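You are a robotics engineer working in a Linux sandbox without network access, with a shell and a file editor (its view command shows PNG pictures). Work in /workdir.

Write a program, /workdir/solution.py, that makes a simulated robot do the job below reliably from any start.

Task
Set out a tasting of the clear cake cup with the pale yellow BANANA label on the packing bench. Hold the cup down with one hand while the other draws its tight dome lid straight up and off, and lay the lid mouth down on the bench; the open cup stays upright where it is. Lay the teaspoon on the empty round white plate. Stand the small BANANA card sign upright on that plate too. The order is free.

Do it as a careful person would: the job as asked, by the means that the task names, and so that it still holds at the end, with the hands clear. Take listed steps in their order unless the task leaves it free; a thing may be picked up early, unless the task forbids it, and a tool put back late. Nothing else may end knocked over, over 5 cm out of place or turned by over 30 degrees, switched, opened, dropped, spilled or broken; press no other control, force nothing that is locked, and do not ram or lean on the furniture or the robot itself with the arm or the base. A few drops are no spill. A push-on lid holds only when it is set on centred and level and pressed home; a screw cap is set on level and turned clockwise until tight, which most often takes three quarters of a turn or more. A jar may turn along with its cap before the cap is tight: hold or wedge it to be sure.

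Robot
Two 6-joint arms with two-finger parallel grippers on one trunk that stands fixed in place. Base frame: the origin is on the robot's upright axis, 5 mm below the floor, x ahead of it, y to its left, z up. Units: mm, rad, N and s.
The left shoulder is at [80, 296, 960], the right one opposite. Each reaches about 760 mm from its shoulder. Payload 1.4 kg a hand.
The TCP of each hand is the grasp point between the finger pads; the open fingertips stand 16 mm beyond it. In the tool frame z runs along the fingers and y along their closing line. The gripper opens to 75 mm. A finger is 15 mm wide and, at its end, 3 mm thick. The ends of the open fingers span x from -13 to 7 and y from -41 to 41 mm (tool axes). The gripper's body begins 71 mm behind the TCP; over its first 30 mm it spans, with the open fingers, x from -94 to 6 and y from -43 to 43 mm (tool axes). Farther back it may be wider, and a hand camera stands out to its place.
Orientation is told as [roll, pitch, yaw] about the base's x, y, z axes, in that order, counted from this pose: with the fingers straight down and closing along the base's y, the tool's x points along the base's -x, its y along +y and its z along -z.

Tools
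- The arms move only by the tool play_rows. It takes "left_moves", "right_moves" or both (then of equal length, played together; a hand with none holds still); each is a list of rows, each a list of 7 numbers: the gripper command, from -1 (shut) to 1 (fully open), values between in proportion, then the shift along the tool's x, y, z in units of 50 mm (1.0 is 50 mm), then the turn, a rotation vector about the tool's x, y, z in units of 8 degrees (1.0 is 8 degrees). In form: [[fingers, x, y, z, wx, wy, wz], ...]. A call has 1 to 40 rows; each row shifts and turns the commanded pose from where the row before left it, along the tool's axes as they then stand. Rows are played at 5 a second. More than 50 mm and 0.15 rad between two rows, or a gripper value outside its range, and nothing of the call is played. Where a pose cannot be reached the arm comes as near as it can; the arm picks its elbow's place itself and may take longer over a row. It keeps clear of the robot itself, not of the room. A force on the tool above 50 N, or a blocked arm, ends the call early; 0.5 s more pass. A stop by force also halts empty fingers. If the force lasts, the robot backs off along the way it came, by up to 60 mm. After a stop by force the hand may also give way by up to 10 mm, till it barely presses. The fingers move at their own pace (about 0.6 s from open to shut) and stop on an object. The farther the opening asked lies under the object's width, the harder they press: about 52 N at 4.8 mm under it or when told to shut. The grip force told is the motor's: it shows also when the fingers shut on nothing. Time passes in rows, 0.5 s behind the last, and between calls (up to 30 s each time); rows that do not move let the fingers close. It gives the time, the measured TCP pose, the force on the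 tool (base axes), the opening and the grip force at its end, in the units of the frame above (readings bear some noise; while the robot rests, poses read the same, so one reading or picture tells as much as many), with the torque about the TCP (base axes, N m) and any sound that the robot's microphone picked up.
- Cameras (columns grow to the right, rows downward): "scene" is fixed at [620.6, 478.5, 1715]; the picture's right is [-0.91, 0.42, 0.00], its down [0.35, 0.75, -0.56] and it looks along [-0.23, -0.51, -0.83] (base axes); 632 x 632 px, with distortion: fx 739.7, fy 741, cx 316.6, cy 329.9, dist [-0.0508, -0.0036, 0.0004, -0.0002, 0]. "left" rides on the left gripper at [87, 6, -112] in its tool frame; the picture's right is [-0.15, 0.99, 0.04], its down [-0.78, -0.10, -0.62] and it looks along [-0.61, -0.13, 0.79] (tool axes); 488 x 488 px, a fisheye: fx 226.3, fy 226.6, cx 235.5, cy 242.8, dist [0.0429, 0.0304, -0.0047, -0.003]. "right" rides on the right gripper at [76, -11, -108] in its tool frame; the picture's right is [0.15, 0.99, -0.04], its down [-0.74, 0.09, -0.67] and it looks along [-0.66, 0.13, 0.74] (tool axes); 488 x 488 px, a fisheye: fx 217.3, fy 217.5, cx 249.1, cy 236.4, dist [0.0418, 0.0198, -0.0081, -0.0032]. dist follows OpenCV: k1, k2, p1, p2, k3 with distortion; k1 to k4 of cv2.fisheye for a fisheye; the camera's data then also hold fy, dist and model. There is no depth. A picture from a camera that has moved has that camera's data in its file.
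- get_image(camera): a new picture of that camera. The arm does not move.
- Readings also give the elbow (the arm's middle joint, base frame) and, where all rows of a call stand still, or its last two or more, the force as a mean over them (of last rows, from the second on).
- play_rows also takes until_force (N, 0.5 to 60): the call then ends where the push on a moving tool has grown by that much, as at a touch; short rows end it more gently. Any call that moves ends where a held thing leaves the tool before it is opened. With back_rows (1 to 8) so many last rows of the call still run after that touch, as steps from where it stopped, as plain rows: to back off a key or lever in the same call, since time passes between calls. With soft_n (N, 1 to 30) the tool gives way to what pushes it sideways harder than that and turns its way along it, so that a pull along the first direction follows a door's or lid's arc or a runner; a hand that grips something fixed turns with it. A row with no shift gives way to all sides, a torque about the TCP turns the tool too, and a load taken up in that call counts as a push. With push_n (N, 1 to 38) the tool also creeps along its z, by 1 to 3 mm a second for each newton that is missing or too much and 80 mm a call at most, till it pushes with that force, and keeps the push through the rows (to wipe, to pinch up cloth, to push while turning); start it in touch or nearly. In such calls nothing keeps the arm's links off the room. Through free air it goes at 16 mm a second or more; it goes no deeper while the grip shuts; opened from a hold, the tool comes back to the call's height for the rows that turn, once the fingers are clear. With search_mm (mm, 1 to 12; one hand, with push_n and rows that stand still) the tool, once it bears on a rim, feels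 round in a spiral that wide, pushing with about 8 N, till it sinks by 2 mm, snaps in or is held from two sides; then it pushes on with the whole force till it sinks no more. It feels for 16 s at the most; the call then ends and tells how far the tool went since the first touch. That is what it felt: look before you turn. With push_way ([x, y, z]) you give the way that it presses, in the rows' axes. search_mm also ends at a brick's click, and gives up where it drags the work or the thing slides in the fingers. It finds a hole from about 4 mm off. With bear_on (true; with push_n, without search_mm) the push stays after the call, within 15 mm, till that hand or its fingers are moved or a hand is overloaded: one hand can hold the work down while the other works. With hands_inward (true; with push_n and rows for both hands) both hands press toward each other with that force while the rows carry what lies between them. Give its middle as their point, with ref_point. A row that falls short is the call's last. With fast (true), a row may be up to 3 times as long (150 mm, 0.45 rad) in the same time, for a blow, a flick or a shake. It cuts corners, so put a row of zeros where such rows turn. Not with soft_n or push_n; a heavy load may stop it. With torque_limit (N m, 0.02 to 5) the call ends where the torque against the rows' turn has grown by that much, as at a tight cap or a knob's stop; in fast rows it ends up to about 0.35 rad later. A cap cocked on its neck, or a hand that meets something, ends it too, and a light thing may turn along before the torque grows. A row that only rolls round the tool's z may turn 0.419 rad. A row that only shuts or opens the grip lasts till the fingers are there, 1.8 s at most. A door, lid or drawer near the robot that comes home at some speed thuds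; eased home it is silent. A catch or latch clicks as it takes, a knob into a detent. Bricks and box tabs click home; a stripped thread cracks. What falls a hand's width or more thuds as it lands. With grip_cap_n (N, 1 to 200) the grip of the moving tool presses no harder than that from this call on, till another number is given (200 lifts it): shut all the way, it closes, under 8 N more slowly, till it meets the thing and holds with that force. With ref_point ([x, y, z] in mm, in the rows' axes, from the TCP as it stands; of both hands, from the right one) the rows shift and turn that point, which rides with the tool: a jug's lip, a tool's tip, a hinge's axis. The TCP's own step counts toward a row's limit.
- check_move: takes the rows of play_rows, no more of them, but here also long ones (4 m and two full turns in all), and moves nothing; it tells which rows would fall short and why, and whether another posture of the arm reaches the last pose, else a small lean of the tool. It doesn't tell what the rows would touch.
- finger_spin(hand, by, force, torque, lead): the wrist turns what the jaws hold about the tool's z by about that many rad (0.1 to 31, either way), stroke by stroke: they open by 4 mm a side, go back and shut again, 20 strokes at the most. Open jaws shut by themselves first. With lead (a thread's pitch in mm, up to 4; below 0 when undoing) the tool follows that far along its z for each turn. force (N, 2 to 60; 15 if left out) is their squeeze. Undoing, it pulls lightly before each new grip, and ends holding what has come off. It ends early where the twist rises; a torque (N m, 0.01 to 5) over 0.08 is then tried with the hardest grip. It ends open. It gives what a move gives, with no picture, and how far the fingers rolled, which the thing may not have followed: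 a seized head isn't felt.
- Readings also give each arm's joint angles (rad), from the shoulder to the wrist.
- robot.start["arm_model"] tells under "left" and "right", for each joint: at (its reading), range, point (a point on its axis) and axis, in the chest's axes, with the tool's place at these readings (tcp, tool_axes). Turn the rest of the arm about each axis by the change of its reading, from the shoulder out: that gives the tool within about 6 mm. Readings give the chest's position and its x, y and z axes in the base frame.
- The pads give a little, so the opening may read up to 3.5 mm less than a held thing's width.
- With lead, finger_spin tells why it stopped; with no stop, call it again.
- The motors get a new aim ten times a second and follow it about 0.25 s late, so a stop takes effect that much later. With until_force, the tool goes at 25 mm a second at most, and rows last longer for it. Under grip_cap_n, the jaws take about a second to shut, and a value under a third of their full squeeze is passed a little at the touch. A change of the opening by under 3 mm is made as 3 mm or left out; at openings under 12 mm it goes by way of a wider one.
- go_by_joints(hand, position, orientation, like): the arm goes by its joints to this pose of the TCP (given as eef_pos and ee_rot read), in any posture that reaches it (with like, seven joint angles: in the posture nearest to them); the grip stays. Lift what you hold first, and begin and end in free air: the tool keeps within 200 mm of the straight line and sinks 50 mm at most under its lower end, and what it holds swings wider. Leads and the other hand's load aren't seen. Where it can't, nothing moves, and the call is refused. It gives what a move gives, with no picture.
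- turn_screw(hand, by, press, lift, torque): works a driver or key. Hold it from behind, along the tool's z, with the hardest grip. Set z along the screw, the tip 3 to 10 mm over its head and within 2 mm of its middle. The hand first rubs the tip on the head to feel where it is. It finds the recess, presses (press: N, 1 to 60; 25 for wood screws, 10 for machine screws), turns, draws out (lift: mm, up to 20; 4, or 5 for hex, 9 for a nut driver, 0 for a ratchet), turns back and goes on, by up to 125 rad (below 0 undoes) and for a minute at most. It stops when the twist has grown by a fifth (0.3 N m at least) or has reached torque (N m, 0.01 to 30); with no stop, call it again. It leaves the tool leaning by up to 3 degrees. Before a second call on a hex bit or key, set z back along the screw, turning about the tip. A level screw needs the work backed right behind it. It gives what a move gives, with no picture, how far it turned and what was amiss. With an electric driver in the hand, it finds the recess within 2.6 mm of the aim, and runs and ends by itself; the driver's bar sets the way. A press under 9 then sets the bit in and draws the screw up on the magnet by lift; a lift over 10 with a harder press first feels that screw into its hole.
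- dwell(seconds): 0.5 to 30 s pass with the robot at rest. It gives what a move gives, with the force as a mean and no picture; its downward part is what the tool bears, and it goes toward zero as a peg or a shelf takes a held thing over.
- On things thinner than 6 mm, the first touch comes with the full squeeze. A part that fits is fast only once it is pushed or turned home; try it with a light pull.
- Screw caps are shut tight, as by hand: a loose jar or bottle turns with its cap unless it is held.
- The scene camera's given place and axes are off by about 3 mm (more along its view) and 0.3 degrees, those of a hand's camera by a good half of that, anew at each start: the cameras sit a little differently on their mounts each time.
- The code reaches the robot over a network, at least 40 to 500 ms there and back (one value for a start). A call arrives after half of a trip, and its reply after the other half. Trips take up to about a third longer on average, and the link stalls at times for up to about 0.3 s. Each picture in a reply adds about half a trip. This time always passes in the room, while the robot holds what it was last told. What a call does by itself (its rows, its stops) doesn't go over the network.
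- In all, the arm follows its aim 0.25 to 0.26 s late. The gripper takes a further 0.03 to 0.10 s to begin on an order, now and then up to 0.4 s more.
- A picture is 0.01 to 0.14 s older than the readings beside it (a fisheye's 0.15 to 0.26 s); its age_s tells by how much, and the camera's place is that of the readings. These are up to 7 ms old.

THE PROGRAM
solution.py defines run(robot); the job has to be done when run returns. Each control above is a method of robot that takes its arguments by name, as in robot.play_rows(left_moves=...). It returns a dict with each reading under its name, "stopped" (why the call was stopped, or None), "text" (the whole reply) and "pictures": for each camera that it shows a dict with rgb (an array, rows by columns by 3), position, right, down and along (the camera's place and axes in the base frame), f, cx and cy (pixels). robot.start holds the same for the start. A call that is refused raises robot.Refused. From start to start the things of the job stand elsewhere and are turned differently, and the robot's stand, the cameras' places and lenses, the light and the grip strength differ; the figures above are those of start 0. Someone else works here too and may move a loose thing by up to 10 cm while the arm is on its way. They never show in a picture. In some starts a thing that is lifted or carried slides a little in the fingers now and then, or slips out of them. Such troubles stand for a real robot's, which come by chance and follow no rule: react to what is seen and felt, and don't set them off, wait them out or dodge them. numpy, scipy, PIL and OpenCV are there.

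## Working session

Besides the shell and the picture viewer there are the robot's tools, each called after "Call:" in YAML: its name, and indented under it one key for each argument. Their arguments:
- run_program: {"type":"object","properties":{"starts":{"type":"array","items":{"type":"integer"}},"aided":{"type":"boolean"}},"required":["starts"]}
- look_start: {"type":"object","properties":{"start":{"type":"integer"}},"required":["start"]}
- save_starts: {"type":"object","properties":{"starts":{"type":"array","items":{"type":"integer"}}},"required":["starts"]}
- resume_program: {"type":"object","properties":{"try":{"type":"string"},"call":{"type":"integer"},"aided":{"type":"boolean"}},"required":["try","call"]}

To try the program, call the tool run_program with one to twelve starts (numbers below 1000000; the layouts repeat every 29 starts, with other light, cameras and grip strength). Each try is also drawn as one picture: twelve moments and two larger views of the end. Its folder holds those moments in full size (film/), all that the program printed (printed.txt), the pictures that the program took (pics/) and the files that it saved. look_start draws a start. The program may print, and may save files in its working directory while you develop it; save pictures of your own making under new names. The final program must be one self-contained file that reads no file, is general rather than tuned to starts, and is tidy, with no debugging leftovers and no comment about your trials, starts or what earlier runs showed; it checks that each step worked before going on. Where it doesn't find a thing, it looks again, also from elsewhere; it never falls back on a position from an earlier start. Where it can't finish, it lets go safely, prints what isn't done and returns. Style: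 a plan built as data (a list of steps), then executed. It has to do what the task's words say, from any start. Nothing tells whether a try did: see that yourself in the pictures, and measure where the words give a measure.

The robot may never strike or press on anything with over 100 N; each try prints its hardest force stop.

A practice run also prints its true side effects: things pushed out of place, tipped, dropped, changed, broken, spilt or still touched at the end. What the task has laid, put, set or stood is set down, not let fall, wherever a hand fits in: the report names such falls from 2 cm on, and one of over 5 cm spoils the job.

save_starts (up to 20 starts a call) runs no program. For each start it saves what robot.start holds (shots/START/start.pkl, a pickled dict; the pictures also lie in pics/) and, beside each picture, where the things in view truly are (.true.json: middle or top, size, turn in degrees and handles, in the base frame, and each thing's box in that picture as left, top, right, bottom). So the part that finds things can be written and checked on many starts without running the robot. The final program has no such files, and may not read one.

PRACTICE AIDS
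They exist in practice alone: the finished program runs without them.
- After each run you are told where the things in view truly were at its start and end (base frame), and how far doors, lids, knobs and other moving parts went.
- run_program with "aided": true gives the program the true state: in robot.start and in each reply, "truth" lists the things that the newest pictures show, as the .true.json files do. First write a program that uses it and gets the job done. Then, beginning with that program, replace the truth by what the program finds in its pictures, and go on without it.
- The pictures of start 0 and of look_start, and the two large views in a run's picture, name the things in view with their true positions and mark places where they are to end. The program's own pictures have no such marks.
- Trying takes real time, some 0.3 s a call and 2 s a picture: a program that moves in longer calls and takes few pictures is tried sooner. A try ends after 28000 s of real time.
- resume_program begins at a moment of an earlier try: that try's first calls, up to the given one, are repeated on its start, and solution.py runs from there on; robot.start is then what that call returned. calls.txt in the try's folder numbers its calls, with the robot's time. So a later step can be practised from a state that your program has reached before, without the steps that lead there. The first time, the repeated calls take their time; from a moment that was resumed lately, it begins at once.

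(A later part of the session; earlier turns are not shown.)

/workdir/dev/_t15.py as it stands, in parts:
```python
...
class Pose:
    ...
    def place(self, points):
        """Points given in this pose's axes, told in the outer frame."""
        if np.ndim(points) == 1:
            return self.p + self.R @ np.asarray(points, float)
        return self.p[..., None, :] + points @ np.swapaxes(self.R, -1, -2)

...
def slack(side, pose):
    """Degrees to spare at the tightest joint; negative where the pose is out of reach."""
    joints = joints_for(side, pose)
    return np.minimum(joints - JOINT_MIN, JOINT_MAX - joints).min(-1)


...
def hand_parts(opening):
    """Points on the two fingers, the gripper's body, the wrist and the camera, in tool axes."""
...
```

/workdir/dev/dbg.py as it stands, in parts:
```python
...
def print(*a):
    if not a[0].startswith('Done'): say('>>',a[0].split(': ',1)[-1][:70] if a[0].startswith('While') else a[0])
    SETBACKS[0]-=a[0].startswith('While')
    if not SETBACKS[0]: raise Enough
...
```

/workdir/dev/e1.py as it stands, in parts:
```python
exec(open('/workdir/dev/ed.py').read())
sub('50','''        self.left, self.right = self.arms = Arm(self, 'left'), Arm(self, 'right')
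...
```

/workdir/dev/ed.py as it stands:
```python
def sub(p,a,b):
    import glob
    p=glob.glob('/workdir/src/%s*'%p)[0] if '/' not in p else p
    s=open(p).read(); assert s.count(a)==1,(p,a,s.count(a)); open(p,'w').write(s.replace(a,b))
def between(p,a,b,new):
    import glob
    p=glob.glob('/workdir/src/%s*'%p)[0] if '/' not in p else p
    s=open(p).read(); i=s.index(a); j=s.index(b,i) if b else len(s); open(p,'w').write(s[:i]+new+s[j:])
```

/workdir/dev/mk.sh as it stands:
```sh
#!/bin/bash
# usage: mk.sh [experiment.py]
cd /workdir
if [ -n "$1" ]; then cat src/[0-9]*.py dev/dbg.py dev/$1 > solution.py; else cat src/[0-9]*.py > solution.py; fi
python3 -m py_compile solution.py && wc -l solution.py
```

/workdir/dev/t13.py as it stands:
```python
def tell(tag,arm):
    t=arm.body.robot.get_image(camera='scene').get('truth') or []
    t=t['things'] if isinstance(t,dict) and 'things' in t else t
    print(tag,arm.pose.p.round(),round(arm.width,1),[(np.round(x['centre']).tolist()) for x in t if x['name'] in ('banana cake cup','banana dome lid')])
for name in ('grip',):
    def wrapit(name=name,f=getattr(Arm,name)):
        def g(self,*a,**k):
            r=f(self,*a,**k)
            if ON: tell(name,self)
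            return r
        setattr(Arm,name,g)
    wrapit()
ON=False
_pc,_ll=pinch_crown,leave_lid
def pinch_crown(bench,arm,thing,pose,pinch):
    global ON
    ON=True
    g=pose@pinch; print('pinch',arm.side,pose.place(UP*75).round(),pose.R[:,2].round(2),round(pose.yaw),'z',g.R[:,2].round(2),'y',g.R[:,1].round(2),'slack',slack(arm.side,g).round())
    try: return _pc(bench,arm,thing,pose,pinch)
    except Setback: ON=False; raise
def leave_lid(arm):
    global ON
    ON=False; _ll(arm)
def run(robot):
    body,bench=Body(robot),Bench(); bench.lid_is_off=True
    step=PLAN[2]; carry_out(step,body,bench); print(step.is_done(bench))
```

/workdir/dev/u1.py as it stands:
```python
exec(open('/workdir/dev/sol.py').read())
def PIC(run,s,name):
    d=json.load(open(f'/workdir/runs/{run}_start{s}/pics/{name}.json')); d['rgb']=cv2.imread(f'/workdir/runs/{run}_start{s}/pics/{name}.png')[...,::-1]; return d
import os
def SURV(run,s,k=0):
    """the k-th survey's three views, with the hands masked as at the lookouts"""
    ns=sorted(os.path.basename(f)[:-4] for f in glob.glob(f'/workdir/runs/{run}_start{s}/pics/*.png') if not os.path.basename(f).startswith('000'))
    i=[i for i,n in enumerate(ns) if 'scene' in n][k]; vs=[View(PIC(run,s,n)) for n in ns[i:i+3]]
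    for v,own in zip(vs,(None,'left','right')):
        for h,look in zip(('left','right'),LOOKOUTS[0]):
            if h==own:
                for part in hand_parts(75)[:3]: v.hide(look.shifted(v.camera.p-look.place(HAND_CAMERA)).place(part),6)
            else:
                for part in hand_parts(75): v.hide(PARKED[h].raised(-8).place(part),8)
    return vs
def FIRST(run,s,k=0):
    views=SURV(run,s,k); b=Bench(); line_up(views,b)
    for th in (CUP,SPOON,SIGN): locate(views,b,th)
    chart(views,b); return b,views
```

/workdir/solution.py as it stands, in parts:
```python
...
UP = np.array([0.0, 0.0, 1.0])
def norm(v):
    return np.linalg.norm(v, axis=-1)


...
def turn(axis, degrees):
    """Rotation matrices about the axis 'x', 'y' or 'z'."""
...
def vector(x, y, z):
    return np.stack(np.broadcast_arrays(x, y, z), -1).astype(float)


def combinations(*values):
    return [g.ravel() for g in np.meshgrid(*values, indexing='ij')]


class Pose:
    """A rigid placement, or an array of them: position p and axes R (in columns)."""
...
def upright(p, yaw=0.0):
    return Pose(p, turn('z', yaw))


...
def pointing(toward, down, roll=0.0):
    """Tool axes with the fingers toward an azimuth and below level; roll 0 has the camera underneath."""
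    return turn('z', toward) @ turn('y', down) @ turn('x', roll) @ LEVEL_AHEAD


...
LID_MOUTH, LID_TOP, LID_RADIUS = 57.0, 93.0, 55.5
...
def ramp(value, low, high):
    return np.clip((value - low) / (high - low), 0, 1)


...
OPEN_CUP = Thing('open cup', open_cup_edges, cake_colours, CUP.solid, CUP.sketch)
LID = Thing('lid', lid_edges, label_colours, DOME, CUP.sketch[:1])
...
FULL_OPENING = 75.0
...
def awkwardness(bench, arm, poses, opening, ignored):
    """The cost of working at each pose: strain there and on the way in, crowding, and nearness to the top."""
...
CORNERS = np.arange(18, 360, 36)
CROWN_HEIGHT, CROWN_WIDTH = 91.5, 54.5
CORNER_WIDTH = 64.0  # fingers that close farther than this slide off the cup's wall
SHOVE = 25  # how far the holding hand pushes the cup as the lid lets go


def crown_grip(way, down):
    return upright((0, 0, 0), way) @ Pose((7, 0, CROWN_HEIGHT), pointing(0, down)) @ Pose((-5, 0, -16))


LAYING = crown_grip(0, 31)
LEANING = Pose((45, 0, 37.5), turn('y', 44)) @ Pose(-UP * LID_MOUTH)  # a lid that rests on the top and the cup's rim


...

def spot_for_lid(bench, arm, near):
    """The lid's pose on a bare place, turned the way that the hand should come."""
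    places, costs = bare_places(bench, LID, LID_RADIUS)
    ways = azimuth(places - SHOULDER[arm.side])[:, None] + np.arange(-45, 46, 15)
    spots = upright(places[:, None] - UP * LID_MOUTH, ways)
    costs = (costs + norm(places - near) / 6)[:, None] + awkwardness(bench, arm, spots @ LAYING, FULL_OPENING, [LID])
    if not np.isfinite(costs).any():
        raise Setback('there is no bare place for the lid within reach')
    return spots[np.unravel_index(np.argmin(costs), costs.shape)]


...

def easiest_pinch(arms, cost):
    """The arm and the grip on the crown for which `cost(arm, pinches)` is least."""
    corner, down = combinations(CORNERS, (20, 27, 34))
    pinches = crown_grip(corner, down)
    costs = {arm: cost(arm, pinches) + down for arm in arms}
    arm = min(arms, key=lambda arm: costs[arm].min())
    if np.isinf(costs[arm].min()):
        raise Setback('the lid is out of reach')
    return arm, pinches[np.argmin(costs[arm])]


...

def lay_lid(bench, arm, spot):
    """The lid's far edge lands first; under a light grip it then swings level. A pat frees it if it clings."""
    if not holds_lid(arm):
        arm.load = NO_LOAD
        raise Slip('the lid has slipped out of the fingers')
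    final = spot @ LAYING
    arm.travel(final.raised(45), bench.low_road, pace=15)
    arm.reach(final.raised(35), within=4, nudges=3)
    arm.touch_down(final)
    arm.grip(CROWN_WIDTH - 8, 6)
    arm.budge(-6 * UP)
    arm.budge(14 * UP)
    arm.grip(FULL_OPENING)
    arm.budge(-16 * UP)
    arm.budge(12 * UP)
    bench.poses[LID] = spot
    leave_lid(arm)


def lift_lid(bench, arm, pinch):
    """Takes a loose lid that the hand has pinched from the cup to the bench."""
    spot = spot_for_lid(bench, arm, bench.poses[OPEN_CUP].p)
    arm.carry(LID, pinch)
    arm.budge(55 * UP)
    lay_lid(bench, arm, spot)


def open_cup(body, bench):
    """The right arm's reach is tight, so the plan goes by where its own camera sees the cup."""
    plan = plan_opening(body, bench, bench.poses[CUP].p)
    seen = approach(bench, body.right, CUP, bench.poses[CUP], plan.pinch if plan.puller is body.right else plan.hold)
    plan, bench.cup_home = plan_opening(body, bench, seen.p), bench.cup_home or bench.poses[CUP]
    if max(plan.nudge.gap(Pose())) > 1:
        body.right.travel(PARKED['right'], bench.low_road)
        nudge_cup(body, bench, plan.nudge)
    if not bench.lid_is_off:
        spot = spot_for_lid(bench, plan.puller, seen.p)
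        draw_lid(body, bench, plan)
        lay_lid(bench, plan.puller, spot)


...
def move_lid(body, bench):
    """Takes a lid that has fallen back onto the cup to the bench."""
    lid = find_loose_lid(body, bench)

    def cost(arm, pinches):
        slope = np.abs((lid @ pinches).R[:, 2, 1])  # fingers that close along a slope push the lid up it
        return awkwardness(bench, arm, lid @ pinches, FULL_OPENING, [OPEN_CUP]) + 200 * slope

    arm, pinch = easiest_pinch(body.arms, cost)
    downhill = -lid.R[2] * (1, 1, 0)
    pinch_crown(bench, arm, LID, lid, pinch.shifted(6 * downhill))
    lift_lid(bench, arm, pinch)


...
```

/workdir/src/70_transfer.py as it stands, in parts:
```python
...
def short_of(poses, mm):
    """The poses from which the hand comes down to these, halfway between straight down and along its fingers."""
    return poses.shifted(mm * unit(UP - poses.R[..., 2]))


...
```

```bash
cd /workdir && cp -r src dev/src_ctx14a && grep -n "def ramp" -A4 src/10*.py && grep -n "def pointing" -A5 src/10*.py && grep -n "LID" src/35*.py && python3 - <<'EOF'
exec(open('/workdir/dev/ed.py').read())
sub('80','''    return upright((0, 0, 0), way) @ Pose((7, 0, CROWN_HEIGHT), pointing(0, down)) @ Pose((-5, 0, -16))


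LAYING = crown_grip(0, 31)
LEANING = Pose((45, 0, 37.5), turn('y', 44)) @ Pose(-UP * LID_MOUTH)  # a lid that rests on the top and the cup's rim
''','''    tips = vector(7 - 15 * ramp(down, 35, 90), 0, CROWN_HEIGHT)
    return upright((0, 0, 0), way) @ Pose(tips, pointing(0, down)) @ Pose((-5, 0, -16))


def laying(pinch):
    """The hand's pose on the lid as it is laid down; it droops in a shallow pinch."""
    return crown_grip(0, max(31, np.degrees(np.arcsin(-pinch.R[2, 2]))))
''')
sub('80','''SHOVE = 25  # how far the holding hand pushes the cup as the lid lets go
''','''SHOVE = 25  # how far the holding hand pushes the cup as the lid lets go
LEANING = Pose((45, 0, 37.5), turn('y', 44)) @ Pose(-UP * LID_MOUTH)  # a lid that rests on the top and the cup's rim
''')
sub('80','''def spot_for_lid(bench, arm, near):''','''def spot_for_lid(bench, arm, pinch, near):''')
sub('80','''    costs = (costs + norm(places - near) / 6)[:, None] + awkwardness(bench, arm, spots @ LAYING, FULL_OPENING, [LID])
''','''    costs += norm(places - near) / 6
    costs = costs[:, None] + awkwardness(bench, arm, spots @ laying(pinch), FULL_OPENING, [LID])
''')
sub('85','''def lay_lid(bench, arm, spot):''','''def lay_lid(bench, arm, pinch, spot):''')
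sub('85','''spot @ LAYING''','''spot @ laying(pinch)''')
sub('85','''spot_for_lid(bench, arm, bench.poses[OPEN_CUP].p)''','''spot_for_lid(bench, arm, pinch, bench.poses[OPEN_CUP].p)''')
sub('85','''    lay_lid(bench, arm, spot)''','''    lay_lid(bench, arm, pinch, spot)''')
sub('85','''spot_for_lid(bench, plan.puller, seen.p)''','''spot_for_lid(bench, plan.puller, plan.pinch, seen.p)''')
sub('85','''lay_lid(bench, plan.puller, spot)''','''lay_lid(bench, plan.puller, plan.pinch, spot)''')
sub('85','''def easiest_pinch(arms, cost):''','''def easiest_pinch(arms, cost, slants=(20, 27, 34)):''')
sub('85','''combinations(CORNERS, (20, 27, 34))''','''combinations(CORNERS, slants)''')
sub('85','''easiest_pinch(body.arms, cost)''','''easiest_pinch(body.arms, cost, (20, 27, 34, 50, 65, 80))''')
EOF
cat src/[0-9]*.py dev/t13.py > solution.py; python3 -m py_compile solution.py
```

```text
(no output)
```

Call:
resume_program:
  try: "103_start271"
  call: 129
  aided: true

```text
start 271: the program ran to its end; ended at 485 s after 231 calls; force stops 0; side effects: none; picture: runs/109_start271/film.png
truly, at the start (base frame, mm): banana cake cup middle [530.0, 148.0, 929.0], turned -81.0 degrees; teaspoon middle [442.0, 79.0, 908.0], turned 84.0 degrees; side plate middle [515.0, -150.0, 911.0], turned -45.0 degrees; banana sign middle [538.0, -318.0, 926.0], turned -108.0 degrees; small banana cake middle [530.0, 148.0, 935.0], turned -53.0 degrees; banana dome lid middle [530.0, 148.0, 976.0], turned -81.0 degrees; cream jug middle [700.0, -248.0, 951.0], turned 178.0 degrees; right bench cupboard door middle [433.0, -496.0, 511.0], turned to 0.0 degrees (shut 0.0, open 108.0)
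truly, at the end (base frame, mm): banana cake cup middle [547.0, 121.0, 929.0], turned -81.0 degrees; teaspoon middle [503.0, -111.0, 917.0], turned 7.0 degrees; side plate middle [515.0, -150.0, 911.0], turned -45.0 degrees; banana sign middle [538.0, -318.0, 926.0], turned -108.0 degrees; banana dome lid middle [506.0, 140.0, 953.0], turned -101.0 degrees; small banana cake middle [547.0, 122.0, 935.0], turned -52.0 degrees; cream jug middle [700.0, -248.0, 951.0], turned 178.0 degrees; spare silk sunflower middle [749.0, -389.0, 952.0], turned 92.0 degrees; bud pot middle [746.0, -389.0, 927.0], turned 92.0 degrees; carrot dome lid middle [681.0, -618.0, 976.0], turned -85.0 degrees
truly, parts that move: right bench cupboard door turns from 0 (shut) to 108 (open) degrees: 0 at the start, 0 to 0 on the way, 0 at the end; microwave door turns from 0 (shut) to 100 (open) degrees: 0 at the start, 0 to 0 on the way, 0 at the end; microwave power dial turns from 0 (shut) to 180 (open) degrees: 180 at the start, 180 to 180 on the way, 180 at the end; microwave timer dial turns from 0 (shut) to 300 (open) degrees: 0 at the start, 0 to 0 on the way, 0 at the end; stand mixer beater turns from 0 (shut) to 180 (open) degrees: 0 at the start, 0 to 0 on the way, 0 at the end
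ck 55.0
grip [484. 165. 972.] 48.1 [[545.0, 124.0, 929.0], [504.0, 144.0, 953.0]]
grip [485. 166. 970.] 48.1 [[545.0, 124.0, 929.0], [504.0, 144.0, 953.0]]
grip [485. 166. 969.] 75.1 [[546.0, 124.0, 929.0], [504.0, 144.0, 953.0]]
grip [485. 171. 975.] 48.1 [[545.0, 124.0, 929.0], [503.0, 144.0, 953.0]]
grip [484. 171. 971.] 48.1 [[545.0, 124.0, 929.0], [503.0, 144.0, 953.0]]
grip [484. 171. 971.] 75.1 [[545.0, 124.0, 929.0], [503.0, 144.0, 953.0]]
grip [480. 168. 973.] 48.1 [[545.0, 124.0, 929.0], [503.0, 144.0, 953.0]]
grip [480. 168. 970.] 48.1 [[545.0, 124.0, 929.0], [503.0, 144.0, 953.0]]
grip [481. 168. 970.] 75.1 [[545.0, 124.0, 929.0], [503.0, 144.0, 953.0]]
While trying to lay the lid mouth down on the bench: the fingers find no hold on the lid.
pinch right [494. 149. 948.] [-0.6   0.35  0.72] -169 z [ 0.29  0.75 -0.59] y [-0.79 -0.15 -0.59] slack 50.0
grip [482. 164. 967.] 48.1 [[546.0, 121.0, 929.0], [505.0, 141.0, 953.0]]
grip [482. 164. 964.] 48.1 [[547.0, 121.0, 929.0], [506.0, 140.0, 953.0]]
grip [481. 165. 964.] 75.1 [[547.0, 121.0, 929.0], [506.0, 140.0, 953.0]]
grip [487. 166. 972.] 48.1 [[547.0, 121.0, 929.0], [506.0, 140.0, 953.0]]
grip [488. 167. 969.] 48.1 [[547.0, 121.0, 929.0], [506.0, 140.0, 953.0]]
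grip [488. 166. 968.] 75.1 [[547.0, 121.0, 929.0], [506.0, 140.0, 953.0]]
grip [483. 166. 973.] 48.1 [[547.0, 121.0, 929.0], [506.0, 140.0, 953.0]]
grip [484. 167. 970.] 48.1 [[547.0, 121.0, 929.0], [506.0, 140.0, 953.0]]
grip [484. 166. 969.] 75.1 [[547.0, 121.0, 929.0], [506.0, 140.0, 953.0]]
While trying to lay the lid mouth down on the bench: the fingers find no hold on the lid.
pinch right [495. 146. 948.] [-0.6   0.35  0.72] -174 z [ 0.35  0.76 -0.55] y [-0.78 -0.09 -0.61] slack 56.0
grip [486. 162. 971.] 48.1 [[547.0, 121.0, 929.0], [506.0, 140.0, 953.0]]
grip [486. 162. 970.] 48.1 [[547.0, 121.0, 929.0], [506.0, 140.0, 953.0]]
grip [486. 162. 970.] 75.1 [[547.0, 121.0, 929.0], [506.0, 140.0, 953.0]]
grip [487. 165. 971.] 49.9 [[547.0, 121.0, 929.0], [506.0, 140.0, 953.0]]
grip [488. 166. 968.] 46.1 [[547.0, 121.0, 929.0], [506.0, 140.0, 953.0]]
grip [488. 165. 966.] 75.1 [[547.0, 121.0, 929.0], [506.0, 140.0, 953.0]]
grip [483. 165. 973.] 48.1 [[547.0, 121.0, 929.0], [506.0, 140.0, 953.0]]
grip [483. 166. 969.] 48.1 [[547.0, 121.0, 929.0], [506.0, 140.0, 953.0]]
grip [483. 166. 968.] 75.1 [[547.0, 121.0, 929.0], [506.0, 140.0, 953.0]]
While trying to lay the lid mouth down on the bench: the fingers find no hold on the lid.
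False
```

```bash
cd /workdir && cat src/10*.py | sed -n 1,203p
```

```text
# ---------------------------------------------------------------- geometry

UP = np.array([0.0, 0.0, 1.0])


def norm(v):
    return np.linalg.norm(v, axis=-1)


def unit(v):
    return np.asarray(v, float) / (norm(v)[..., None] + 1e-12)


def heading(degrees):
    a = np.radians(degrees)
    return np.stack([np.cos(a), np.sin(a), np.zeros_like(a)], -1)


def azimuth(v):
    return np.degrees(np.arctan2(v[..., 1], v[..., 0]))


def wrap(degrees):
    return (degrees + 180) % 360 - 180


def turn(axis, degrees):
    """Rotation matrices about the axis 'x', 'y' or 'z'."""
    a = np.radians(degrees)
    i, j, k = {'x': (0, 1, 2), 'y': (1, 2, 0), 'z': (2, 0, 1)}[axis]
    m = np.zeros(np.shape(a) + (3, 3))
    m[..., i, i] = 1
    m[..., j, j] = m[..., k, k] = np.cos(a)
    m[..., k, j] = np.sin(a)
    m[..., j, k] = -np.sin(a)
    return m


def from_rotvec(v):
    return Rotation.from_rotvec(v).as_matrix()


def to_rotvec(m):
    return Rotation.from_matrix(m).as_rotvec()


def vector(x, y, z):
    return np.stack(np.broadcast_arrays(x, y, z), -1).astype(float)


def combinations(*values):
    return [g.ravel() for g in np.meshgrid(*values, indexing='ij')]


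class Pose:
    """A rigid placement, or an array of them: position p and axes R (in columns)."""

    def __init__(self, p=(0, 0, 0), R=np.eye(3)):
        shape = np.broadcast_shapes(np.shape(p)[:-1], np.shape(R)[:-2])
        self.p = np.broadcast_to(p, shape + (3,)).astype(float)
        self.R = np.broadcast_to(R, shape + (3, 3)).astype(float)

    def __matmul__(self, other):
        return Pose(self.p + (self.R @ other.p[..., None])[..., 0], self.R @ other.R)

    def __getitem__(self, index):
        return Pose(self.p[index], self.R[index])

    def inverse(self):
        back = np.swapaxes(self.R, -1, -2)
        return Pose(-(back @ self.p[..., None])[..., 0], back)

    def place(self, points):
        """Points given in this pose's axes, told in the outer frame."""
        if np.ndim(points) == 1:
            return self.p + self.R @ np.asarray(points, float)
        return self.p[..., None, :] + points @ np.swapaxes(self.R, -1, -2)

    def shifted(self, v):
        return Pose(self.p + v, self.R)

    def raised(self, mm):
        return self.shifted(UP * mm)

    def toward(self, other, share):
        swing = to_rotvec(self.R.T @ other.R)
        return Pose(self.p + share * (other.p - self.p), self.R @ from_rotvec(share * swing))

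    def gap(self, other):
        """Distance (mm) and angle (degrees) to another pose."""
        return norm(other.p - self.p), np.degrees(norm(to_rotvec(self.R.T @ other.R)))

    @property
    def yaw(self):
        return azimuth(self.R[..., 0])

    @property
    def tilt(self):
        return np.degrees(np.arccos(np.clip(self.R[..., 2, 2], -1, 1)))


def upright(p, yaw=0.0):
    return Pose(p, turn('z', yaw))


# ---------------------------------------------------------------- the arms' kinematics

SHOULDER = {'left': np.array([60.0, 300.0, 960.0]), 'right': np.array([60.0, -300.0, 960.0])}
SHOULDER_OUT, UPPER_ARM, FOREARM, WRIST_LINK = 20.0, 264.0, 252.2, 73.9
FOREARM_KINK = 13.76
WRIST_TO_TCP = np.array([44.0, 0.0, 166.3])
LEVEL_AHEAD = np.array([[0.0, 0.0, 1.0], [0.0, 1.0, 0.0], [-1.0, 0.0, 0.0]])
# Joints, in degrees and alike for both arms: swing, shoulder, elbow bend, wrist pitch, yaw, roll.
JOINT_MIN = np.array([-120.0, -60.0, 8.0, -87.0, -86.0, -117.0])
JOINT_MAX = np.array([120.0, 117.0, 155.0, 87.0, 86.0, 117.0])
JOINT_STIFFNESS = np.array([80.0, 80.0, 80.0, 12.0, 12.0, 12.0]) * 1e3  # N mm / rad


def pointing(toward, down, roll=0.0):
    """Tool axes with the fingers toward an azimuth and below level; roll 0 has the camera underneath."""
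    return turn('z', toward) @ turn('y', down) @ turn('x', roll) @ LEVEL_AHEAD


def tool_pose(side, joints):
    swing, shoulder, bend, pitch, yaw, roll = np.moveaxis(np.asarray(joints, float), -1, 0)
    slopes = shoulder - 90, shoulder - 90 + bend, shoulder - 90 + bend + FOREARM_KINK + pitch
    links = list(zip((UPPER_ARM, FOREARM, WRIST_LINK), np.radians(slopes)))
    out = SHOULDER_OUT + sum(length * np.cos(a) for length, a in links)
    drop = sum(length * np.sin(a) for length, a in links)
    axes = turn('y', slopes[2]) @ turn('z', yaw) @ turn('x', roll) @ LEVEL_AHEAD
    return upright(SHOULDER[side], swing) @ Pose(vector(out, 0, -drop), axes) @ Pose(WRIST_TO_TCP)


def joints_for(side, pose):
    """Joint angles for tool poses; beyond the arm's length the elbow's bend comes out negative."""
    wrist = pose.p - pose.R @ WRIST_TO_TCP - SHOULDER[side]
    swing = azimuth(wrist)
    m = turn('z', -swing) @ pose.R @ LEVEL_AHEAD.T
    slope = np.arctan2(-m[..., 2, 0], m[..., 0, 0])
    yaw = np.arcsin(np.clip(m[..., 1, 0], -1, 1))
    roll = np.arctan2(-m[..., 1, 2], m[..., 1, 1])
    out = norm(wrist[..., :2]) - SHOULDER_OUT - WRIST_LINK * np.cos(slope)
    rise = wrist[..., 2] + WRIST_LINK * np.sin(slope)
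    span = np.hypot(out, rise)
    bend = np.arccos(np.clip((span ** 2 - UPPER_ARM ** 2 - FOREARM ** 2) / (2 * UPPER_ARM * FOREARM), -1, 1))
    upper = -np.arctan2(rise, out) - np.arctan2(FOREARM * np.sin(bend), UPPER_ARM + FOREARM * np.cos(bend))
    upper, bend, slope, yaw, roll = np.degrees([upper, bend, slope, yaw, roll])
    beyond = np.maximum(span - UPPER_ARM - FOREARM, 0)
    return np.stack([swing, upper + 90, bend - beyond, slope - upper - bend - FOREARM_KINK, yaw, roll], -1)


def slack(side, pose):
    """Degrees to spare at the tightest joint; negative where the pose is out of reach."""
    joints = joints_for(side, pose)
    return np.minimum(joints - JOINT_MIN, JOINT_MAX - joints).min(-1)


def within_limits(joints):
    straight = max(JOINT_MIN[2] - max(joints[2], 0), 0)
    return np.clip(joints - straight * np.array([0, 0.5, 0, 0.5, 0, 0]), JOINT_MIN, JOINT_MAX)


def jacobian(side, joints):
    """The TCP's shift (mm) and turn (rad) for a radian of each joint, in columns."""
    here, nudged = tool_pose(side, joints), tool_pose(side, joints + np.degrees(1e-4) * np.eye(6))
    return np.c_[nudged.p - here.p, to_rotvec(nudged.R @ here.R.T)].T / 1e-4


def reachable(side, pose):
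    """A pose within the joints' limits that keeps to this one's place rather than to its axes."""
    if slack(side, pose) >= 0:
        return pose
    joints = within_limits(joints_for(side, pose))
    for _ in range(4):
        slopes = np.radians(jacobian(side, joints)[:3]) * (1, 1, joints[2] > JOINT_MIN[2], 0, 0, 0)
        miss = pose.p - tool_pose(side, joints).p
        joints = within_limits(joints + np.linalg.solve(slopes.T @ slopes + 0.25 * np.eye(6), slopes.T @ miss))
    return tool_pose(side, joints)


def straining(side, pose, force, moment=(0, 0, 0)):
    """The aim with which the soft joints, at rest in a pose, exert this force and moment at the TCP."""
    joints = joints_for(side, pose)
    twist = np.degrees(np.r_[force, moment] @ jacobian(side, joints) / JOINT_STIFFNESS)
    return tool_pose(side, within_limits(joints + twist))


def hand_parts(opening):
    """Points on the two fingers, the gripper's body, the wrist and the camera, in tool axes."""
    sections = (16, -13, 3), (-2, -25, 11), (-20, -42, 19), (-38, -85, 27), (-55, -88, 28)
    finger = np.array([(x, opening / 2 + y, z) for z, back, thickness in sections
                       for x in np.linspace(back, 7, 2 + (7 - back) // 25) for y in (0, thickness)])
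    body = vector(*combinations((-94, -44, 6), (-43, 0, 43), (-71, -101)))
    around, back = combinations(np.arange(0, 360, 45), (-135, -175))
    wrist = vector(-44, 0, back) + 33 * heading(around)
    camera = vector(*combinations((70, 98), (-20, 20), (-126, -102)))
    return [finger, finger * (1, -1, 1), body, wrist, camera]


def hand_points(opening):
    return np.concatenate(hand_parts(opening))
```

```bash
cd /workdir && cat src/[0-9]*.py > /tmp/s.py && cat >> /tmp/s.py <<'EOF'
cup=np.array([544,126,905.])
np.set_printoptions(linewidth=200)
for az in (150,):
  lid=upright(cup,az)@LEANING
  for side in ('left','right'):
    print(az,side)
    for down in (20,34,50,65,80):
        ways=np.arange(0,360,18)
        g=lid@crown_grip(ways,down+0*ways)
        head=g.place(np.concatenate(hand_parts(75)[2:]))[...,2].min(-1)-905
        print(down,'sl',slack(side,g).round().astype(int)); print('   hd',head.round().astype(int)); print('   sh',slack(side,short_of(g,60)).round().astype(int))
EOF
python3 /tmp/s.py
```

```text
150 left
20 sl [-53 -54 -55 -55 -55 -52 -44 -48 -38 -38 -38 -35 -25  -8  14   2 -32 -43 -48 -51]
   hd [123 114  97  73  44  15 -14 -41 -63 -74 -76 -74 -63 -41 -14  15  44  73  97 114]
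   sh [-83 -89 -84 -69 -59 -66 -59 -80 -46 -40 -39 -33 -21  -3   7 -20 -42 -48 -51 -68]
34 sl [-51 -56 -61 -59 -51 -38  -2  11   8  -3  -6  -2   9  22  31  21  -8 -26 -37 -45]
   hd [142 131 116  99  72  40  10 -15 -36 -48 -49 -48 -36 -15  10  40  72  99 116 131]
   sh [-51 -56 -60 -62 -57 -48 -28   5  16   6   6   6  11  21  25  12 -15 -30 -40 -46]
50 sl [-49 -59 -56 -44 -29  -8  22  30  31  25  22  22  24  29  37  30   8 -11 -26 -38]
   hd [137 129 120 106  92  70  41  16  -3 -13 -13 -13  -3  16  41  70  92 106 120 129]
   sh [-49 -58 -58 -47 -34 -15  13  25  33  25  21  20  24  31  41  26   4 -13 -28 -39]
65 sl [-48 -63 -48 -31 -13   8  30  45  41  38  36  36  37  40  43  36  17   0 -17 -33]
   hd [107 100  98 100  97  89  70  48  31  23  23  23  31  48  70  89  97 100  98 100]
   sh [-48 -62 -49 -34 -16   4  26  46  45  41  38  38  40  43  48  35  16  -2 -18 -33]
80 sl [-48 -59 -40 -21  -1  18  36  52  53  53  54  54  54  53  53  42  24   7 -11 -30]
   hd [74 68 69 76 89 94 93 80 67 61 61 61 67 80 93 94 89 76 69 68]
   sh [-47 -60 -41 -22  -3  16  35  53  55  55  55  56  56  56  56  42  25   7 -11 -29]
150 right
20 sl [-167 -222 -264 -293 -309 -311 -299 -275 -237 -183 -103    0    8   24   41   61   62   39  -32 -102]
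   hd [123 114  97  73  44  15 -14 -41 -63 -74 -76 -74 -63 -41 -14  15  44  73  97 114]
   sh [-196 -255 -301 -333 -350 -353 -340 -312 -267 -204 -116   -8    4   25   44   66   65   36  -47 -125]
34 sl [-153 -199 -236 -262 -276 -280 -272 -254 -226 -187 -115   10   22   37   52   58   46   19  -45 -100]
   hd [142 131 116  99  72  40  10 -15 -36 -48 -49 -48 -36 -15  10  40  72  99 116 131]
   sh [-181 -231 -271 -299 -315 -319 -309 -288 -253 -206 -137    6   18   34   50   62   46   11  -60 -122]
50 sl [-139 -171 -198 -217 -229 -233 -230 -219 -203 -182 -135  -22   19   30   31   25    4  -33  -66 -103]
   hd [137 129 120 106  92  70  41  16  -3 -13 -13 -13  -3  16  41  70  92 106 120 129]
   sh [-164 -200 -230 -251 -265 -269 -264 -250 -229 -202 -166  -50   13   29   31   23  -12  -44  -83 -124]
65 sl [-126 -143 -157 -168 -175 -179 -178 -174 -164 -147 -118  -86  -64  -53  -50  -54  -63  -76  -91 -109]
   hd [107 100  98 100  97  89  70  48  31  23  23  23  31  48  70  89  97 100  98 100]
   sh [-150 -170 -186 -199 -207 -211 -210 -204 -192 -174 -146 -110  -82  -67  -62  -65  -75  -91 -109 -130]
80 sl [-117 -114 -113 -112 -113 -114 -117 -119 -121 -123 -124 -124 -124 -125 -125 -125 -125 -123 -121 -119]
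   hd [74 68 69 76 89 94 93 80 67 61 61 61 67 80 93 94 89 76 69 68]
   sh [-139 -138 -138 -139 -141 -143 -145 -147 -149 -150 -149 -148 -146 -145 -144 -144 -143 -142 -141 -140]
```

```bash
cd /workdir && grep -n "def ramp" -A2 src/*.py; python3 - <<'EOF'
exec(open('/workdir/dev/ed.py').read())
sub('80','''    return upright((0, 0, 0), way) @ Pose((7, 0, CROWN_HEIGHT), pointing(0, down)) @ Pose((-5, 0, -16))


LAYING = crown_grip(0, 31)
LEANING = Pose((45, 0, 37.5), turn('y', 44)) @ Pose(-UP * LID_MOUTH)  # a lid that rests on the top and the cup's rim
''','''    tips = vector(7 - 15 * ramp(down, 35, 90), 0, CROWN_HEIGHT)
    return upright((0, 0, 0), way) @ Pose(tips, pointing(0, down)) @ Pose((-5, 0, -16))


def laying(pinch):
    """The hand's pose on the lid as it is laid down; it droops in a shallow pinch."""
    return crown_grip(0, max(31, np.degrees(np.arcsin(-pinch.R[2, 2]))))
''')
sub('80','''SHOVE = 25  # how far the holding hand pushes the cup as the lid lets go
''','''SHOVE = 25  # how far the holding hand pushes the cup as the lid lets go
LEANING = Pose((45, 0, 37.5), turn('y', 44)) @ Pose(-UP * LID_MOUTH)  # a lid that rests on the top and the cup's rim
''')
sub('80','''def spot_for_lid(bench, arm, near):''','''def spot_for_lid(bench, arm, pinch, near):''')
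sub('80','''    costs = (costs + norm(places - near) / 6)[:, None] + awkwardness(bench, arm, spots @ LAYING, FULL_OPENING, [LID])
''','''    costs += norm(places - near) / 6
    costs = costs[:, None] + awkwardness(bench, arm, spots @ laying(pinch), FULL_OPENING, [LID])
''')
sub('85','''def lay_lid(bench, arm, spot):''','''def lay_lid(bench, arm, pinch, spot):''')
sub('85','''spot @ LAYING''','''spot @ laying(pinch)''')
sub('85','''spot_for_lid(bench, arm, bench.poses[OPEN_CUP].p)''','''spot_for_lid(bench, arm, pinch, bench.poses[OPEN_CUP].p)''')
sub('85','''    lay_lid(bench, arm, spot)''','''    lay_lid(bench, arm, pinch, spot)''')
sub('85','''spot_for_lid(bench, plan.puller, seen.p)''','''spot_for_lid(bench, plan.puller, plan.pinch, seen.p)''')
sub('85','''lay_lid(bench, plan.puller, spot)''','''lay_lid(bench, plan.puller, plan.pinch, spot)''')
sub('85','''def easiest_pinch(arms, cost):''','''def easiest_pinch(arms, cost, slants=(20, 27, 34)):''')
sub('85','''combinations(CORNERS, (20, 27, 34))''','''combinations(CORNERS, slants)''')
sub('85','''easiest_pinch(body.arms, cost)''','''easiest_pinch(body.arms, cost, (20, 27, 34, 50, 65, 80))''')
EOF
cat src/[0-9]*.py dev/t13.py > solution.py; python3 -m py_compile solution.py; grep -c "laying" solution.py
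```

```text
src/35_shapes.py:84:def ramp(value, low, high):
src/35_shapes.py-85-    return np.clip((value - low) / (high - low), 0, 1)
src/35_shapes.py-86-
3
```

Call:
resume_program:
  try: "103_start271"
  call: 129
  aided: true

```text
start 271: the program ran to its end; ended at 455 s after 201 calls; force stops 0; side effects: cup banana was pushed out of place; cup banana was moved or tipped; picture: runs/110_start271/film.png
truly, at the start (base frame, mm): banana cake cup middle [530.0, 148.0, 929.0], turned -81.0 degrees; teaspoon middle [442.0, 79.0, 908.0], turned 84.0 degrees; side plate middle [515.0, -150.0, 911.0], turned -45.0 degrees; banana sign middle [538.0, -318.0, 926.0], turned -108.0 degrees; small banana cake middle [530.0, 148.0, 935.0], turned -53.0 degrees; banana dome lid middle [530.0, 148.0, 976.0], turned -81.0 degrees; cream jug middle [700.0, -248.0, 951.0], turned 178.0 degrees; right bench cupboard door middle [433.0, -496.0, 511.0], turned to 0.0 degrees (shut 0.0, open 108.0)
truly, at the end (base frame, mm): banana cake cup middle [598.0, 87.0, 929.0], turned -101.0 degrees; teaspoon middle [503.0, -111.0, 917.0], turned 7.0 degrees; side plate middle [515.0, -150.0, 911.0], turned -45.0 degrees; banana sign middle [538.0, -318.0, 926.0], turned -108.0 degrees; banana dome lid middle [567.0, 120.0, 953.0], turned -123.0 degrees; small banana cake middle [598.0, 88.0, 935.0], turned -70.0 degrees; cream jug middle [700.0, -248.0, 951.0], turned 178.0 degrees; spare silk sunflower middle [749.0, -389.0, 952.0], turned 92.0 degrees; bud pot middle [746.0, -389.0, 927.0], turned 92.0 degrees; carrot dome lid middle [681.0, -618.0, 976.0], turned -85.0 degrees
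truly, parts that move: right bench cupboard door turns from 0 (shut) to 108 (open) degrees: 0 at the start, 0 to 0 on the way, 0 at the end; microwave door turns from 0 (shut) to 100 (open) degrees: 0 at the start, 0 to 0 on the way, 0 at the end; microwave power dial turns from 0 (shut) to 180 (open) degrees: 180 at the start, 180 to 180 on the way, 180 at the end; microwave timer dial turns from 0 (shut) to 300 (open) degrees: 0 at the start, 0 to 0 on the way, 0 at the end; stand mixer beater turns from 0 (shut) to 180 (open) degrees: 0 at the start, 0 to 0 on the way, 0 at the end
. 959.] 49.6 [[557.0, 121.0, 929.0], [516.0, 141.0, 953.0]]
grip [489. 152. 956.] 46.7 [[560.0, 121.0, 929.0], [519.0, 141.0, 953.0]]
grip [489. 152. 956.] 74.8 [[560.0, 121.0, 929.0], [519.0, 141.0, 953.0]]
grip [498. 152. 951.] 49.6 [[572.0, 119.0, 929.0], [530.0, 135.0, 953.0]]
grip [499. 152. 946.] 46.7 [[573.0, 119.0, 929.0], [530.0, 135.0, 953.0]]
grip [499. 152. 946.] 74.8 [[573.0, 119.0, 929.0], [530.0, 135.0, 953.0]]
grip [509. 147. 957.] 47.6 [[583.0, 119.0, 929.0], [541.0, 135.0, 953.0]]
grip [509. 148. 956.] 47.6 [[583.0, 119.0, 929.0], [541.0, 135.0, 953.0]]
grip [507. 149. 954.] 74.8 [[583.0, 119.0, 929.0], [541.0, 135.0, 953.0]]
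While trying to lay the lid mouth down on the bench: the fingers find no hold on the lid.
pinch left [530. 146. 948.] [-0.6   0.35  0.72] -166 z [ 0.86 -0.35 -0.37] y [ 0.3   0.93 -0.2 ] slack 40.0
grip [ 524.  233. 1026.] 49.6 [[583.0, 119.0, 929.0], [541.0, 135.0, 953.0]]
grip [ 525.  233. 1027.] 46.7 [[583.0, 119.0, 929.0], [541.0, 135.0, 953.0]]
grip [ 525.  233. 1027.] 74.8 [[583.0, 119.0, 929.0], [541.0, 135.0, 953.0]]
grip [ 535.  244. 1046.] 49.6 [[583.0, 119.0, 929.0], [541.0, 135.0, 953.0]]
grip [ 536.  244. 1042.] 46.7 [[583.0, 119.0, 929.0], [541.0, 135.0, 953.0]]
grip [ 535.  244. 1042.] 74.8 [[583.0, 119.0, 929.0], [541.0, 135.0, 953.0]]
grip [ 548.  268. 1074.] 49.6 [[583.0, 119.0, 929.0], [541.0, 135.0, 953.0]]
grip [ 550.  267. 1070.] 46.7 [[583.0, 119.0, 929.0], [541.0, 135.0, 953.0]]
grip [ 549.  267. 1067.] 74.8 [[583.0, 119.0, 929.0], [541.0, 135.0, 953.0]]
While trying to lay the lid mouth down on the bench: the fingers find no hold on the lid.
pinch left [525. 132. 948.] [-0.67  0.18  0.72] -179 z [ 0.89 -0.28 -0.36] y [0.33 0.94 0.07] slack 39.0
grip [516. 148. 956.] 49.6 [[598.0, 87.0, 929.0], [567.0, 120.0, 953.0]]
grip [516. 148. 955.] 46.7 [[598.0, 87.0, 929.0], [567.0, 120.0, 953.0]]
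grip [516. 148. 955.] 74.8 [[598.0, 87.0, 929.0], [567.0, 120.0, 953.0]]
grip [535. 182. 990.] 49.6 [[598.0, 87.0, 929.0], [567.0, 120.0, 953.0]]
grip [535. 182. 991.] 46.7 [[598.0, 87.0, 929.0], [567.0, 120.0, 953.0]]
grip [535. 182. 991.] 74.8 [[598.0, 87.0, 929.0], [567.0, 120.0, 953.0]]
grip [ 542.  219. 1016.] 49.6 [[598.0, 87.0, 929.0], [567.0, 120.0, 953.0]]
grip [ 545.  219. 1013.] 46.7 [[598.0, 87.0, 929.0], [567.0, 120.0, 953.0]]
grip [ 545.  219. 1013.] 74.8 [[598.0, 87.0, 929.0], [567.0, 120.0, 953.0]]
While trying to lay the lid mouth down on the bench: the fingers find no hold on the lid.
False
```

```bash
cd /workdir && head -c 600 runs/110_start271/printed.txt; ls runs/110_start271/pics | grep -v json | tail -32 | tr '\n' ' '; cat dev/cr.py; sed -n 1,83p src/35*.py
```

```text
pinch left [494. 149. 948.] [-0.6   0.35  0.72] -172 z [ 0.84 -0.39 -0.36] y [ 0.37  0.92 -0.13] slack 32.0
grip [487. 154. 959.] 49.6 [[557.0, 121.0, 929.0], [516.0, 141.0, 953.0]]
grip [489. 152. 956.] 46.7 [[560.0, 121.0, 929.0], [519.0, 141.0, 953.0]]
grip [489. 152. 956.] 74.8 [[560.0, 121.0, 929.0], [519.0, 141.0, 953.0]]
grip [498. 152. 951.] 49.6 [[572.0, 119.0, 929.0], [530.0, 135.0, 953.0]]
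grip [499. 152. 946.] 46.7 [[573.0, 119.0, 929.0], [530.0, 135.0, 953.0]]
grip [499. 152. 946.] 74.8 [[573.0, 119.0, 929.0], [530.0, 135.0, 953.0]]
grip [509. 147. 957.] 47.6 [[583.0, 119.0, 929.0251_scene.png 253_scene.png 256_left.png 263_scene.png 266_scene.png 268_scene.png 272_left.png 277_scene.png 280_scene.png 282_scene.png 285_scene.png 287_left.png 290_right.png 294_scene.png 296_left.png 299_right.png 303_left.png 306_left.png 313_scene.png 316_scene.png 318_scene.png 320_left.png 328_scene.png 331_scene.png 333_scene.png 336_left.png 342_scene.png 345_scene.png 347_scene.png 352_scene.png 354_left.png 357_right.png # usage: cr.py "run start x,y,z mm names..." ...   -> dev/z.png
exec(open('/workdir/dev/u1.py').read())
ims=[]
for a in sys.argv[1:]:
    run,s,c,mm,*ns=a.split()
    for n in ns:
        n=n.replace('S','_scene').replace('L','_left').replace('R','_right')
        im=crop(View(PIC(run,s,n)),np.array(c.split(','),float),float(mm),280); cv2.putText(im,f'{s} {n}',(4,16),0,.55,(0,0,255),1); ims.append(im)
mont(ims,6,'/workdir/dev/z.png')


# ---------------------------------------------------------------- the things' shapes, with their origins underneath

# The cup's x points to the label. The lid's shape is told in the cup's axes.
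LID_MOUTH, LID_TOP, LID_RADIUS = 57.0, 93.0, 55.5
CUP_WALL = lathe((44.5, 0), (46.5, 2), (49.8, 56))
CUP_RIM = lathe((53, 55), (53, 56.5))
FLANGE = lathe((54, 54.8), (54, 58.8), (53, 59.8))
DOME = lathe((LID_RADIUS, LID_MOUTH), (46, 78), (28, LID_TOP))
CAKE = lathe((37.6, 4), (39.8, 12), (40, 35), (37.5, 50), (30.6, 60), (22, 64))
LABEL = vector((17, 27, 36, 43.5, 48, 50.7), -1.3, (94.8, 94.8, 88, 80, 71, 63))
MIRROR = np.array([1, -1, 1])

PLATE_RADIUS, PLATE_FLAT_RADIUS, PLATE_HEIGHT, PLATE_FLOOR = 100.0, 74.0, 20.0, 9.0
PLATE_RIM = lathe((PLATE_RADIUS, PLATE_HEIGHT - 1))

# The spoon's x points to its bowl.
SPOON_BOWL = lathe((1, 9.5), (0.97, 7.5), (0.8, 3.5), (0.4, 0.5)) * (22.5, 14.2, 1) + (47, 0, 0)
SPOON_SIDE = vector((22, 10, -10, -40, -62, -70), (1.5, 1.5, 2.3, 3.4, 4, 2), (10.2, 12.5, 9.2, 3.5, 3, 3))
SPOON_HANDLE = np.r_[SPOON_SIDE * MIRROR, SPOON_SIDE[::-1]]
SPOON_OUTLINE = np.r_[SPOON_HANDLE, heading(np.arange(160, -161, -20)) * (22.5, 14.2, 0) + (47, 0, 9)]

# The sign's card runs along its x and leans back, toward its y, over the foot.
SIGN_LEAN = 15.5
SIGN_FRONT = -turn('x', -SIGN_LEAN)[:, 1]
SIGN_CARD = vector((-44.8, -44.8, 44.8, 44.8), (-13.3, 0, 0, -13.3), (3, 50, 50, 3))
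SIGN_BAND = vector((-43.2, 43.2, 43.2, -43.2), (-3.6, -3.6, -0.8, -0.8), (37.3, 37.3, 47, 47))
SIGN_FOOT = vector((-44.8, -44.8, 44.8, 44.8), (-13.3, 15, 15, -13.3), 3)


def lid_edges(eye):
    return [Edge(*around(lathe((28, 92.4)), 4), 'blue', 'ridge', 0.04, 0.6),
            Edge(*silhouette(FLANGE, eye, 4), 'blue', 'step', 0.05, 1.0)]


def open_cup_edges(eye, rim=CUP_RIM):
    return [Edge(*silhouette(rim, eye, 4), 'blue', 'step', 0.05, 1.0),
            Edge(*beside(rim, eye, *silhouette(CUP_WALL, eye, 4)), 'blue', 'step', 0.05, 1.0),
            Edge(*silhouette(CAKE, eye, 4), 'warm', 'step', 0.15, 0.6)]


def cup_edges(eye):
    return lid_edges(eye)[:1] + open_cup_edges(eye, FLANGE)


def plate_edges(eye):
    return [Edge(*silhouette(PLATE_RIM, eye, 5), 'light', 'step', 0.1, 1.0)]


def spoon_edges(eye):
    outline = np.concatenate([silhouette(SPOON_BOWL, eye, 2.2), beside(SPOON_BOWL, eye, *along(SPOON_HANDLE, 3.5))], 1)
    return [Edge(*outline, 'unlike', 'step', 0.25, 0.5), Edge(*outline, 'busy', 'step', 0.25, 0.6),
            Edge(*outline, 'light', 'border', 0.15, 0.4)]


def facing(eye):
    """The cosine between the card's front and the way to the eye."""
    return SIGN_FRONT @ unit(eye - SIGN_CARD.mean(0))


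def sign_edges(eye):
    edges = [Edge(*along(SIGN_CARD[[0, 3]], 3), 'blue', 'border', 0.06, 0.7),
             Edge(*beside(SIGN_CARD, eye, *along(SIGN_FOOT, 3)), 'blue', 'border', 0.04, 0.7)]
    for a, b, weight in zip(SIGN_CARD, SIGN_CARD[1:], (0.7, 1.0, 0.7)):
        points, tangents = along(np.array([a, b]), 3)
        half = 1.9 * unit(np.cross(b - a, eye - a))
        both_sides = np.r_[points + half, points - half], np.r_[-tangents, tangents]
        edges.append(Edge(*both_sides, 'blue', 'step', 0.06, weight))
    if facing(eye) > 0.3:
        edges.append(Edge(*around(SIGN_BAND, 3), 'green', 'step', 0.2, 1.0))
    return edges


def surroundings(view, layer, pose):
    return np.median(view.at(view.layers[layer], pose.place(lathe((60, 0), (80, 0)))))


def stands_out(view, layer, pose, points, percentile=50):
    """How much more of a layer these points of a thing show than its surroundings."""
    return np.percentile(view.at(view.layers[layer], pose.place(points)), percentile) - surroundings(view, layer, pose)
```

```bash
cd /workdir && ls runs/110_start271/pics | grep -v json | grep left | tail -22 | tr '\n' ' '; cat dev/u1.py | head -30
```

```text
157_left.png 167_left.png 175_left.png 178_left.png 189_left.png 202_left.png 222_left.png 232_left.png 239_left.png 243_left.png 256_left.png 272_left.png 287_left.png 296_left.png 303_left.png 306_left.png 320_left.png 336_left.png 354_left.png exec(open('/workdir/dev/sol.py').read())
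def PIC(run,s,name):
    d=json.load(open(f'/workdir/runs/{run}_start{s}/pics/{name}.json')); d['rgb']=cv2.imread(f'/workdir/runs/{run}_start{s}/pics/{name}.png')[...,::-1]; return d
import os
def SURV(run,s,k=0):
    """the k-th survey's three views, with the hands masked as at the lookouts"""
    ns=sorted(os.path.basename(f)[:-4] for f in glob.glob(f'/workdir/runs/{run}_start{s}/pics/*.png') if not os.path.basename(f).startswith('000'))
    i=[i for i,n in enumerate(ns) if 'scene' in n][k]; vs=[View(PIC(run,s,n)) for n in ns[i:i+3]]
    for v,own in zip(vs,(None,'left','right')):
        for h,look in zip(('left','right'),LOOKOUTS[0]):
            if h==own:
                for part in hand_parts(75)[:3]: v.hide(look.shifted(v.camera.p-look.place(HAND_CAMERA)).place(part),6)
            else:
                for part in hand_parts(75): v.hide(PARKED[h].raised(-8).place(part),8)
    return vs
def FIRST(run,s,k=0):
    views=SURV(run,s,k); b=Bench(); line_up(views,b)
    for th in (CUP,SPOON,SIGN): locate(views,b,th)
    chart(views,b); return b,views
```

```bash
cd /workdir && python3 dev/cr.py "110 271 503,145,953 130 239L 243L 256L 303L 306L"
```

```text
(no output)
```

View /workdir/dev/z.png

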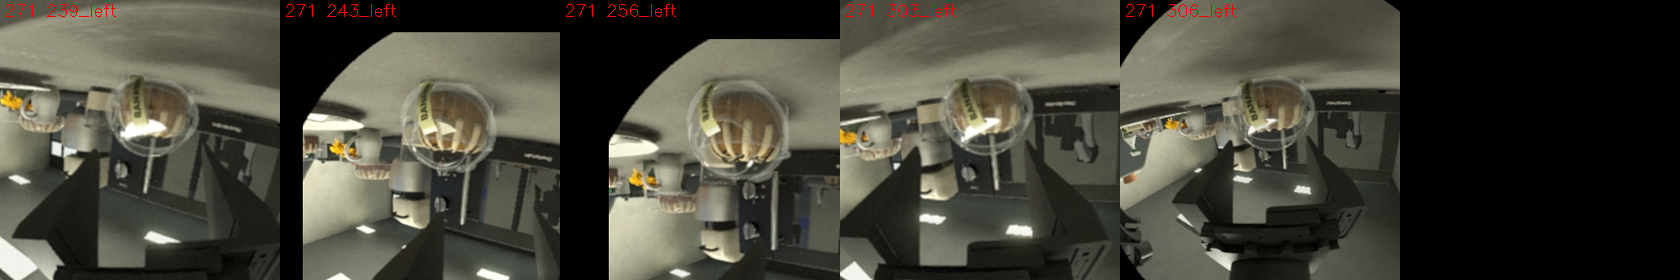

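```bash
cd /workdir && cp dev/src_ctx14a/*.py src/ && grep -n "flick" src/85*.py; grep -c laying src/8*.py; bash dev/mk.sh; awk 'length>120' src/*.py
```

```text
69:        for opening in (CROWN_WIDTH - 8, CROWN_WIDTH + 5):  # a sudden release would flick the cup away
src/80_lid.py:0
src/85_open.py:0
1709 solution.py
```

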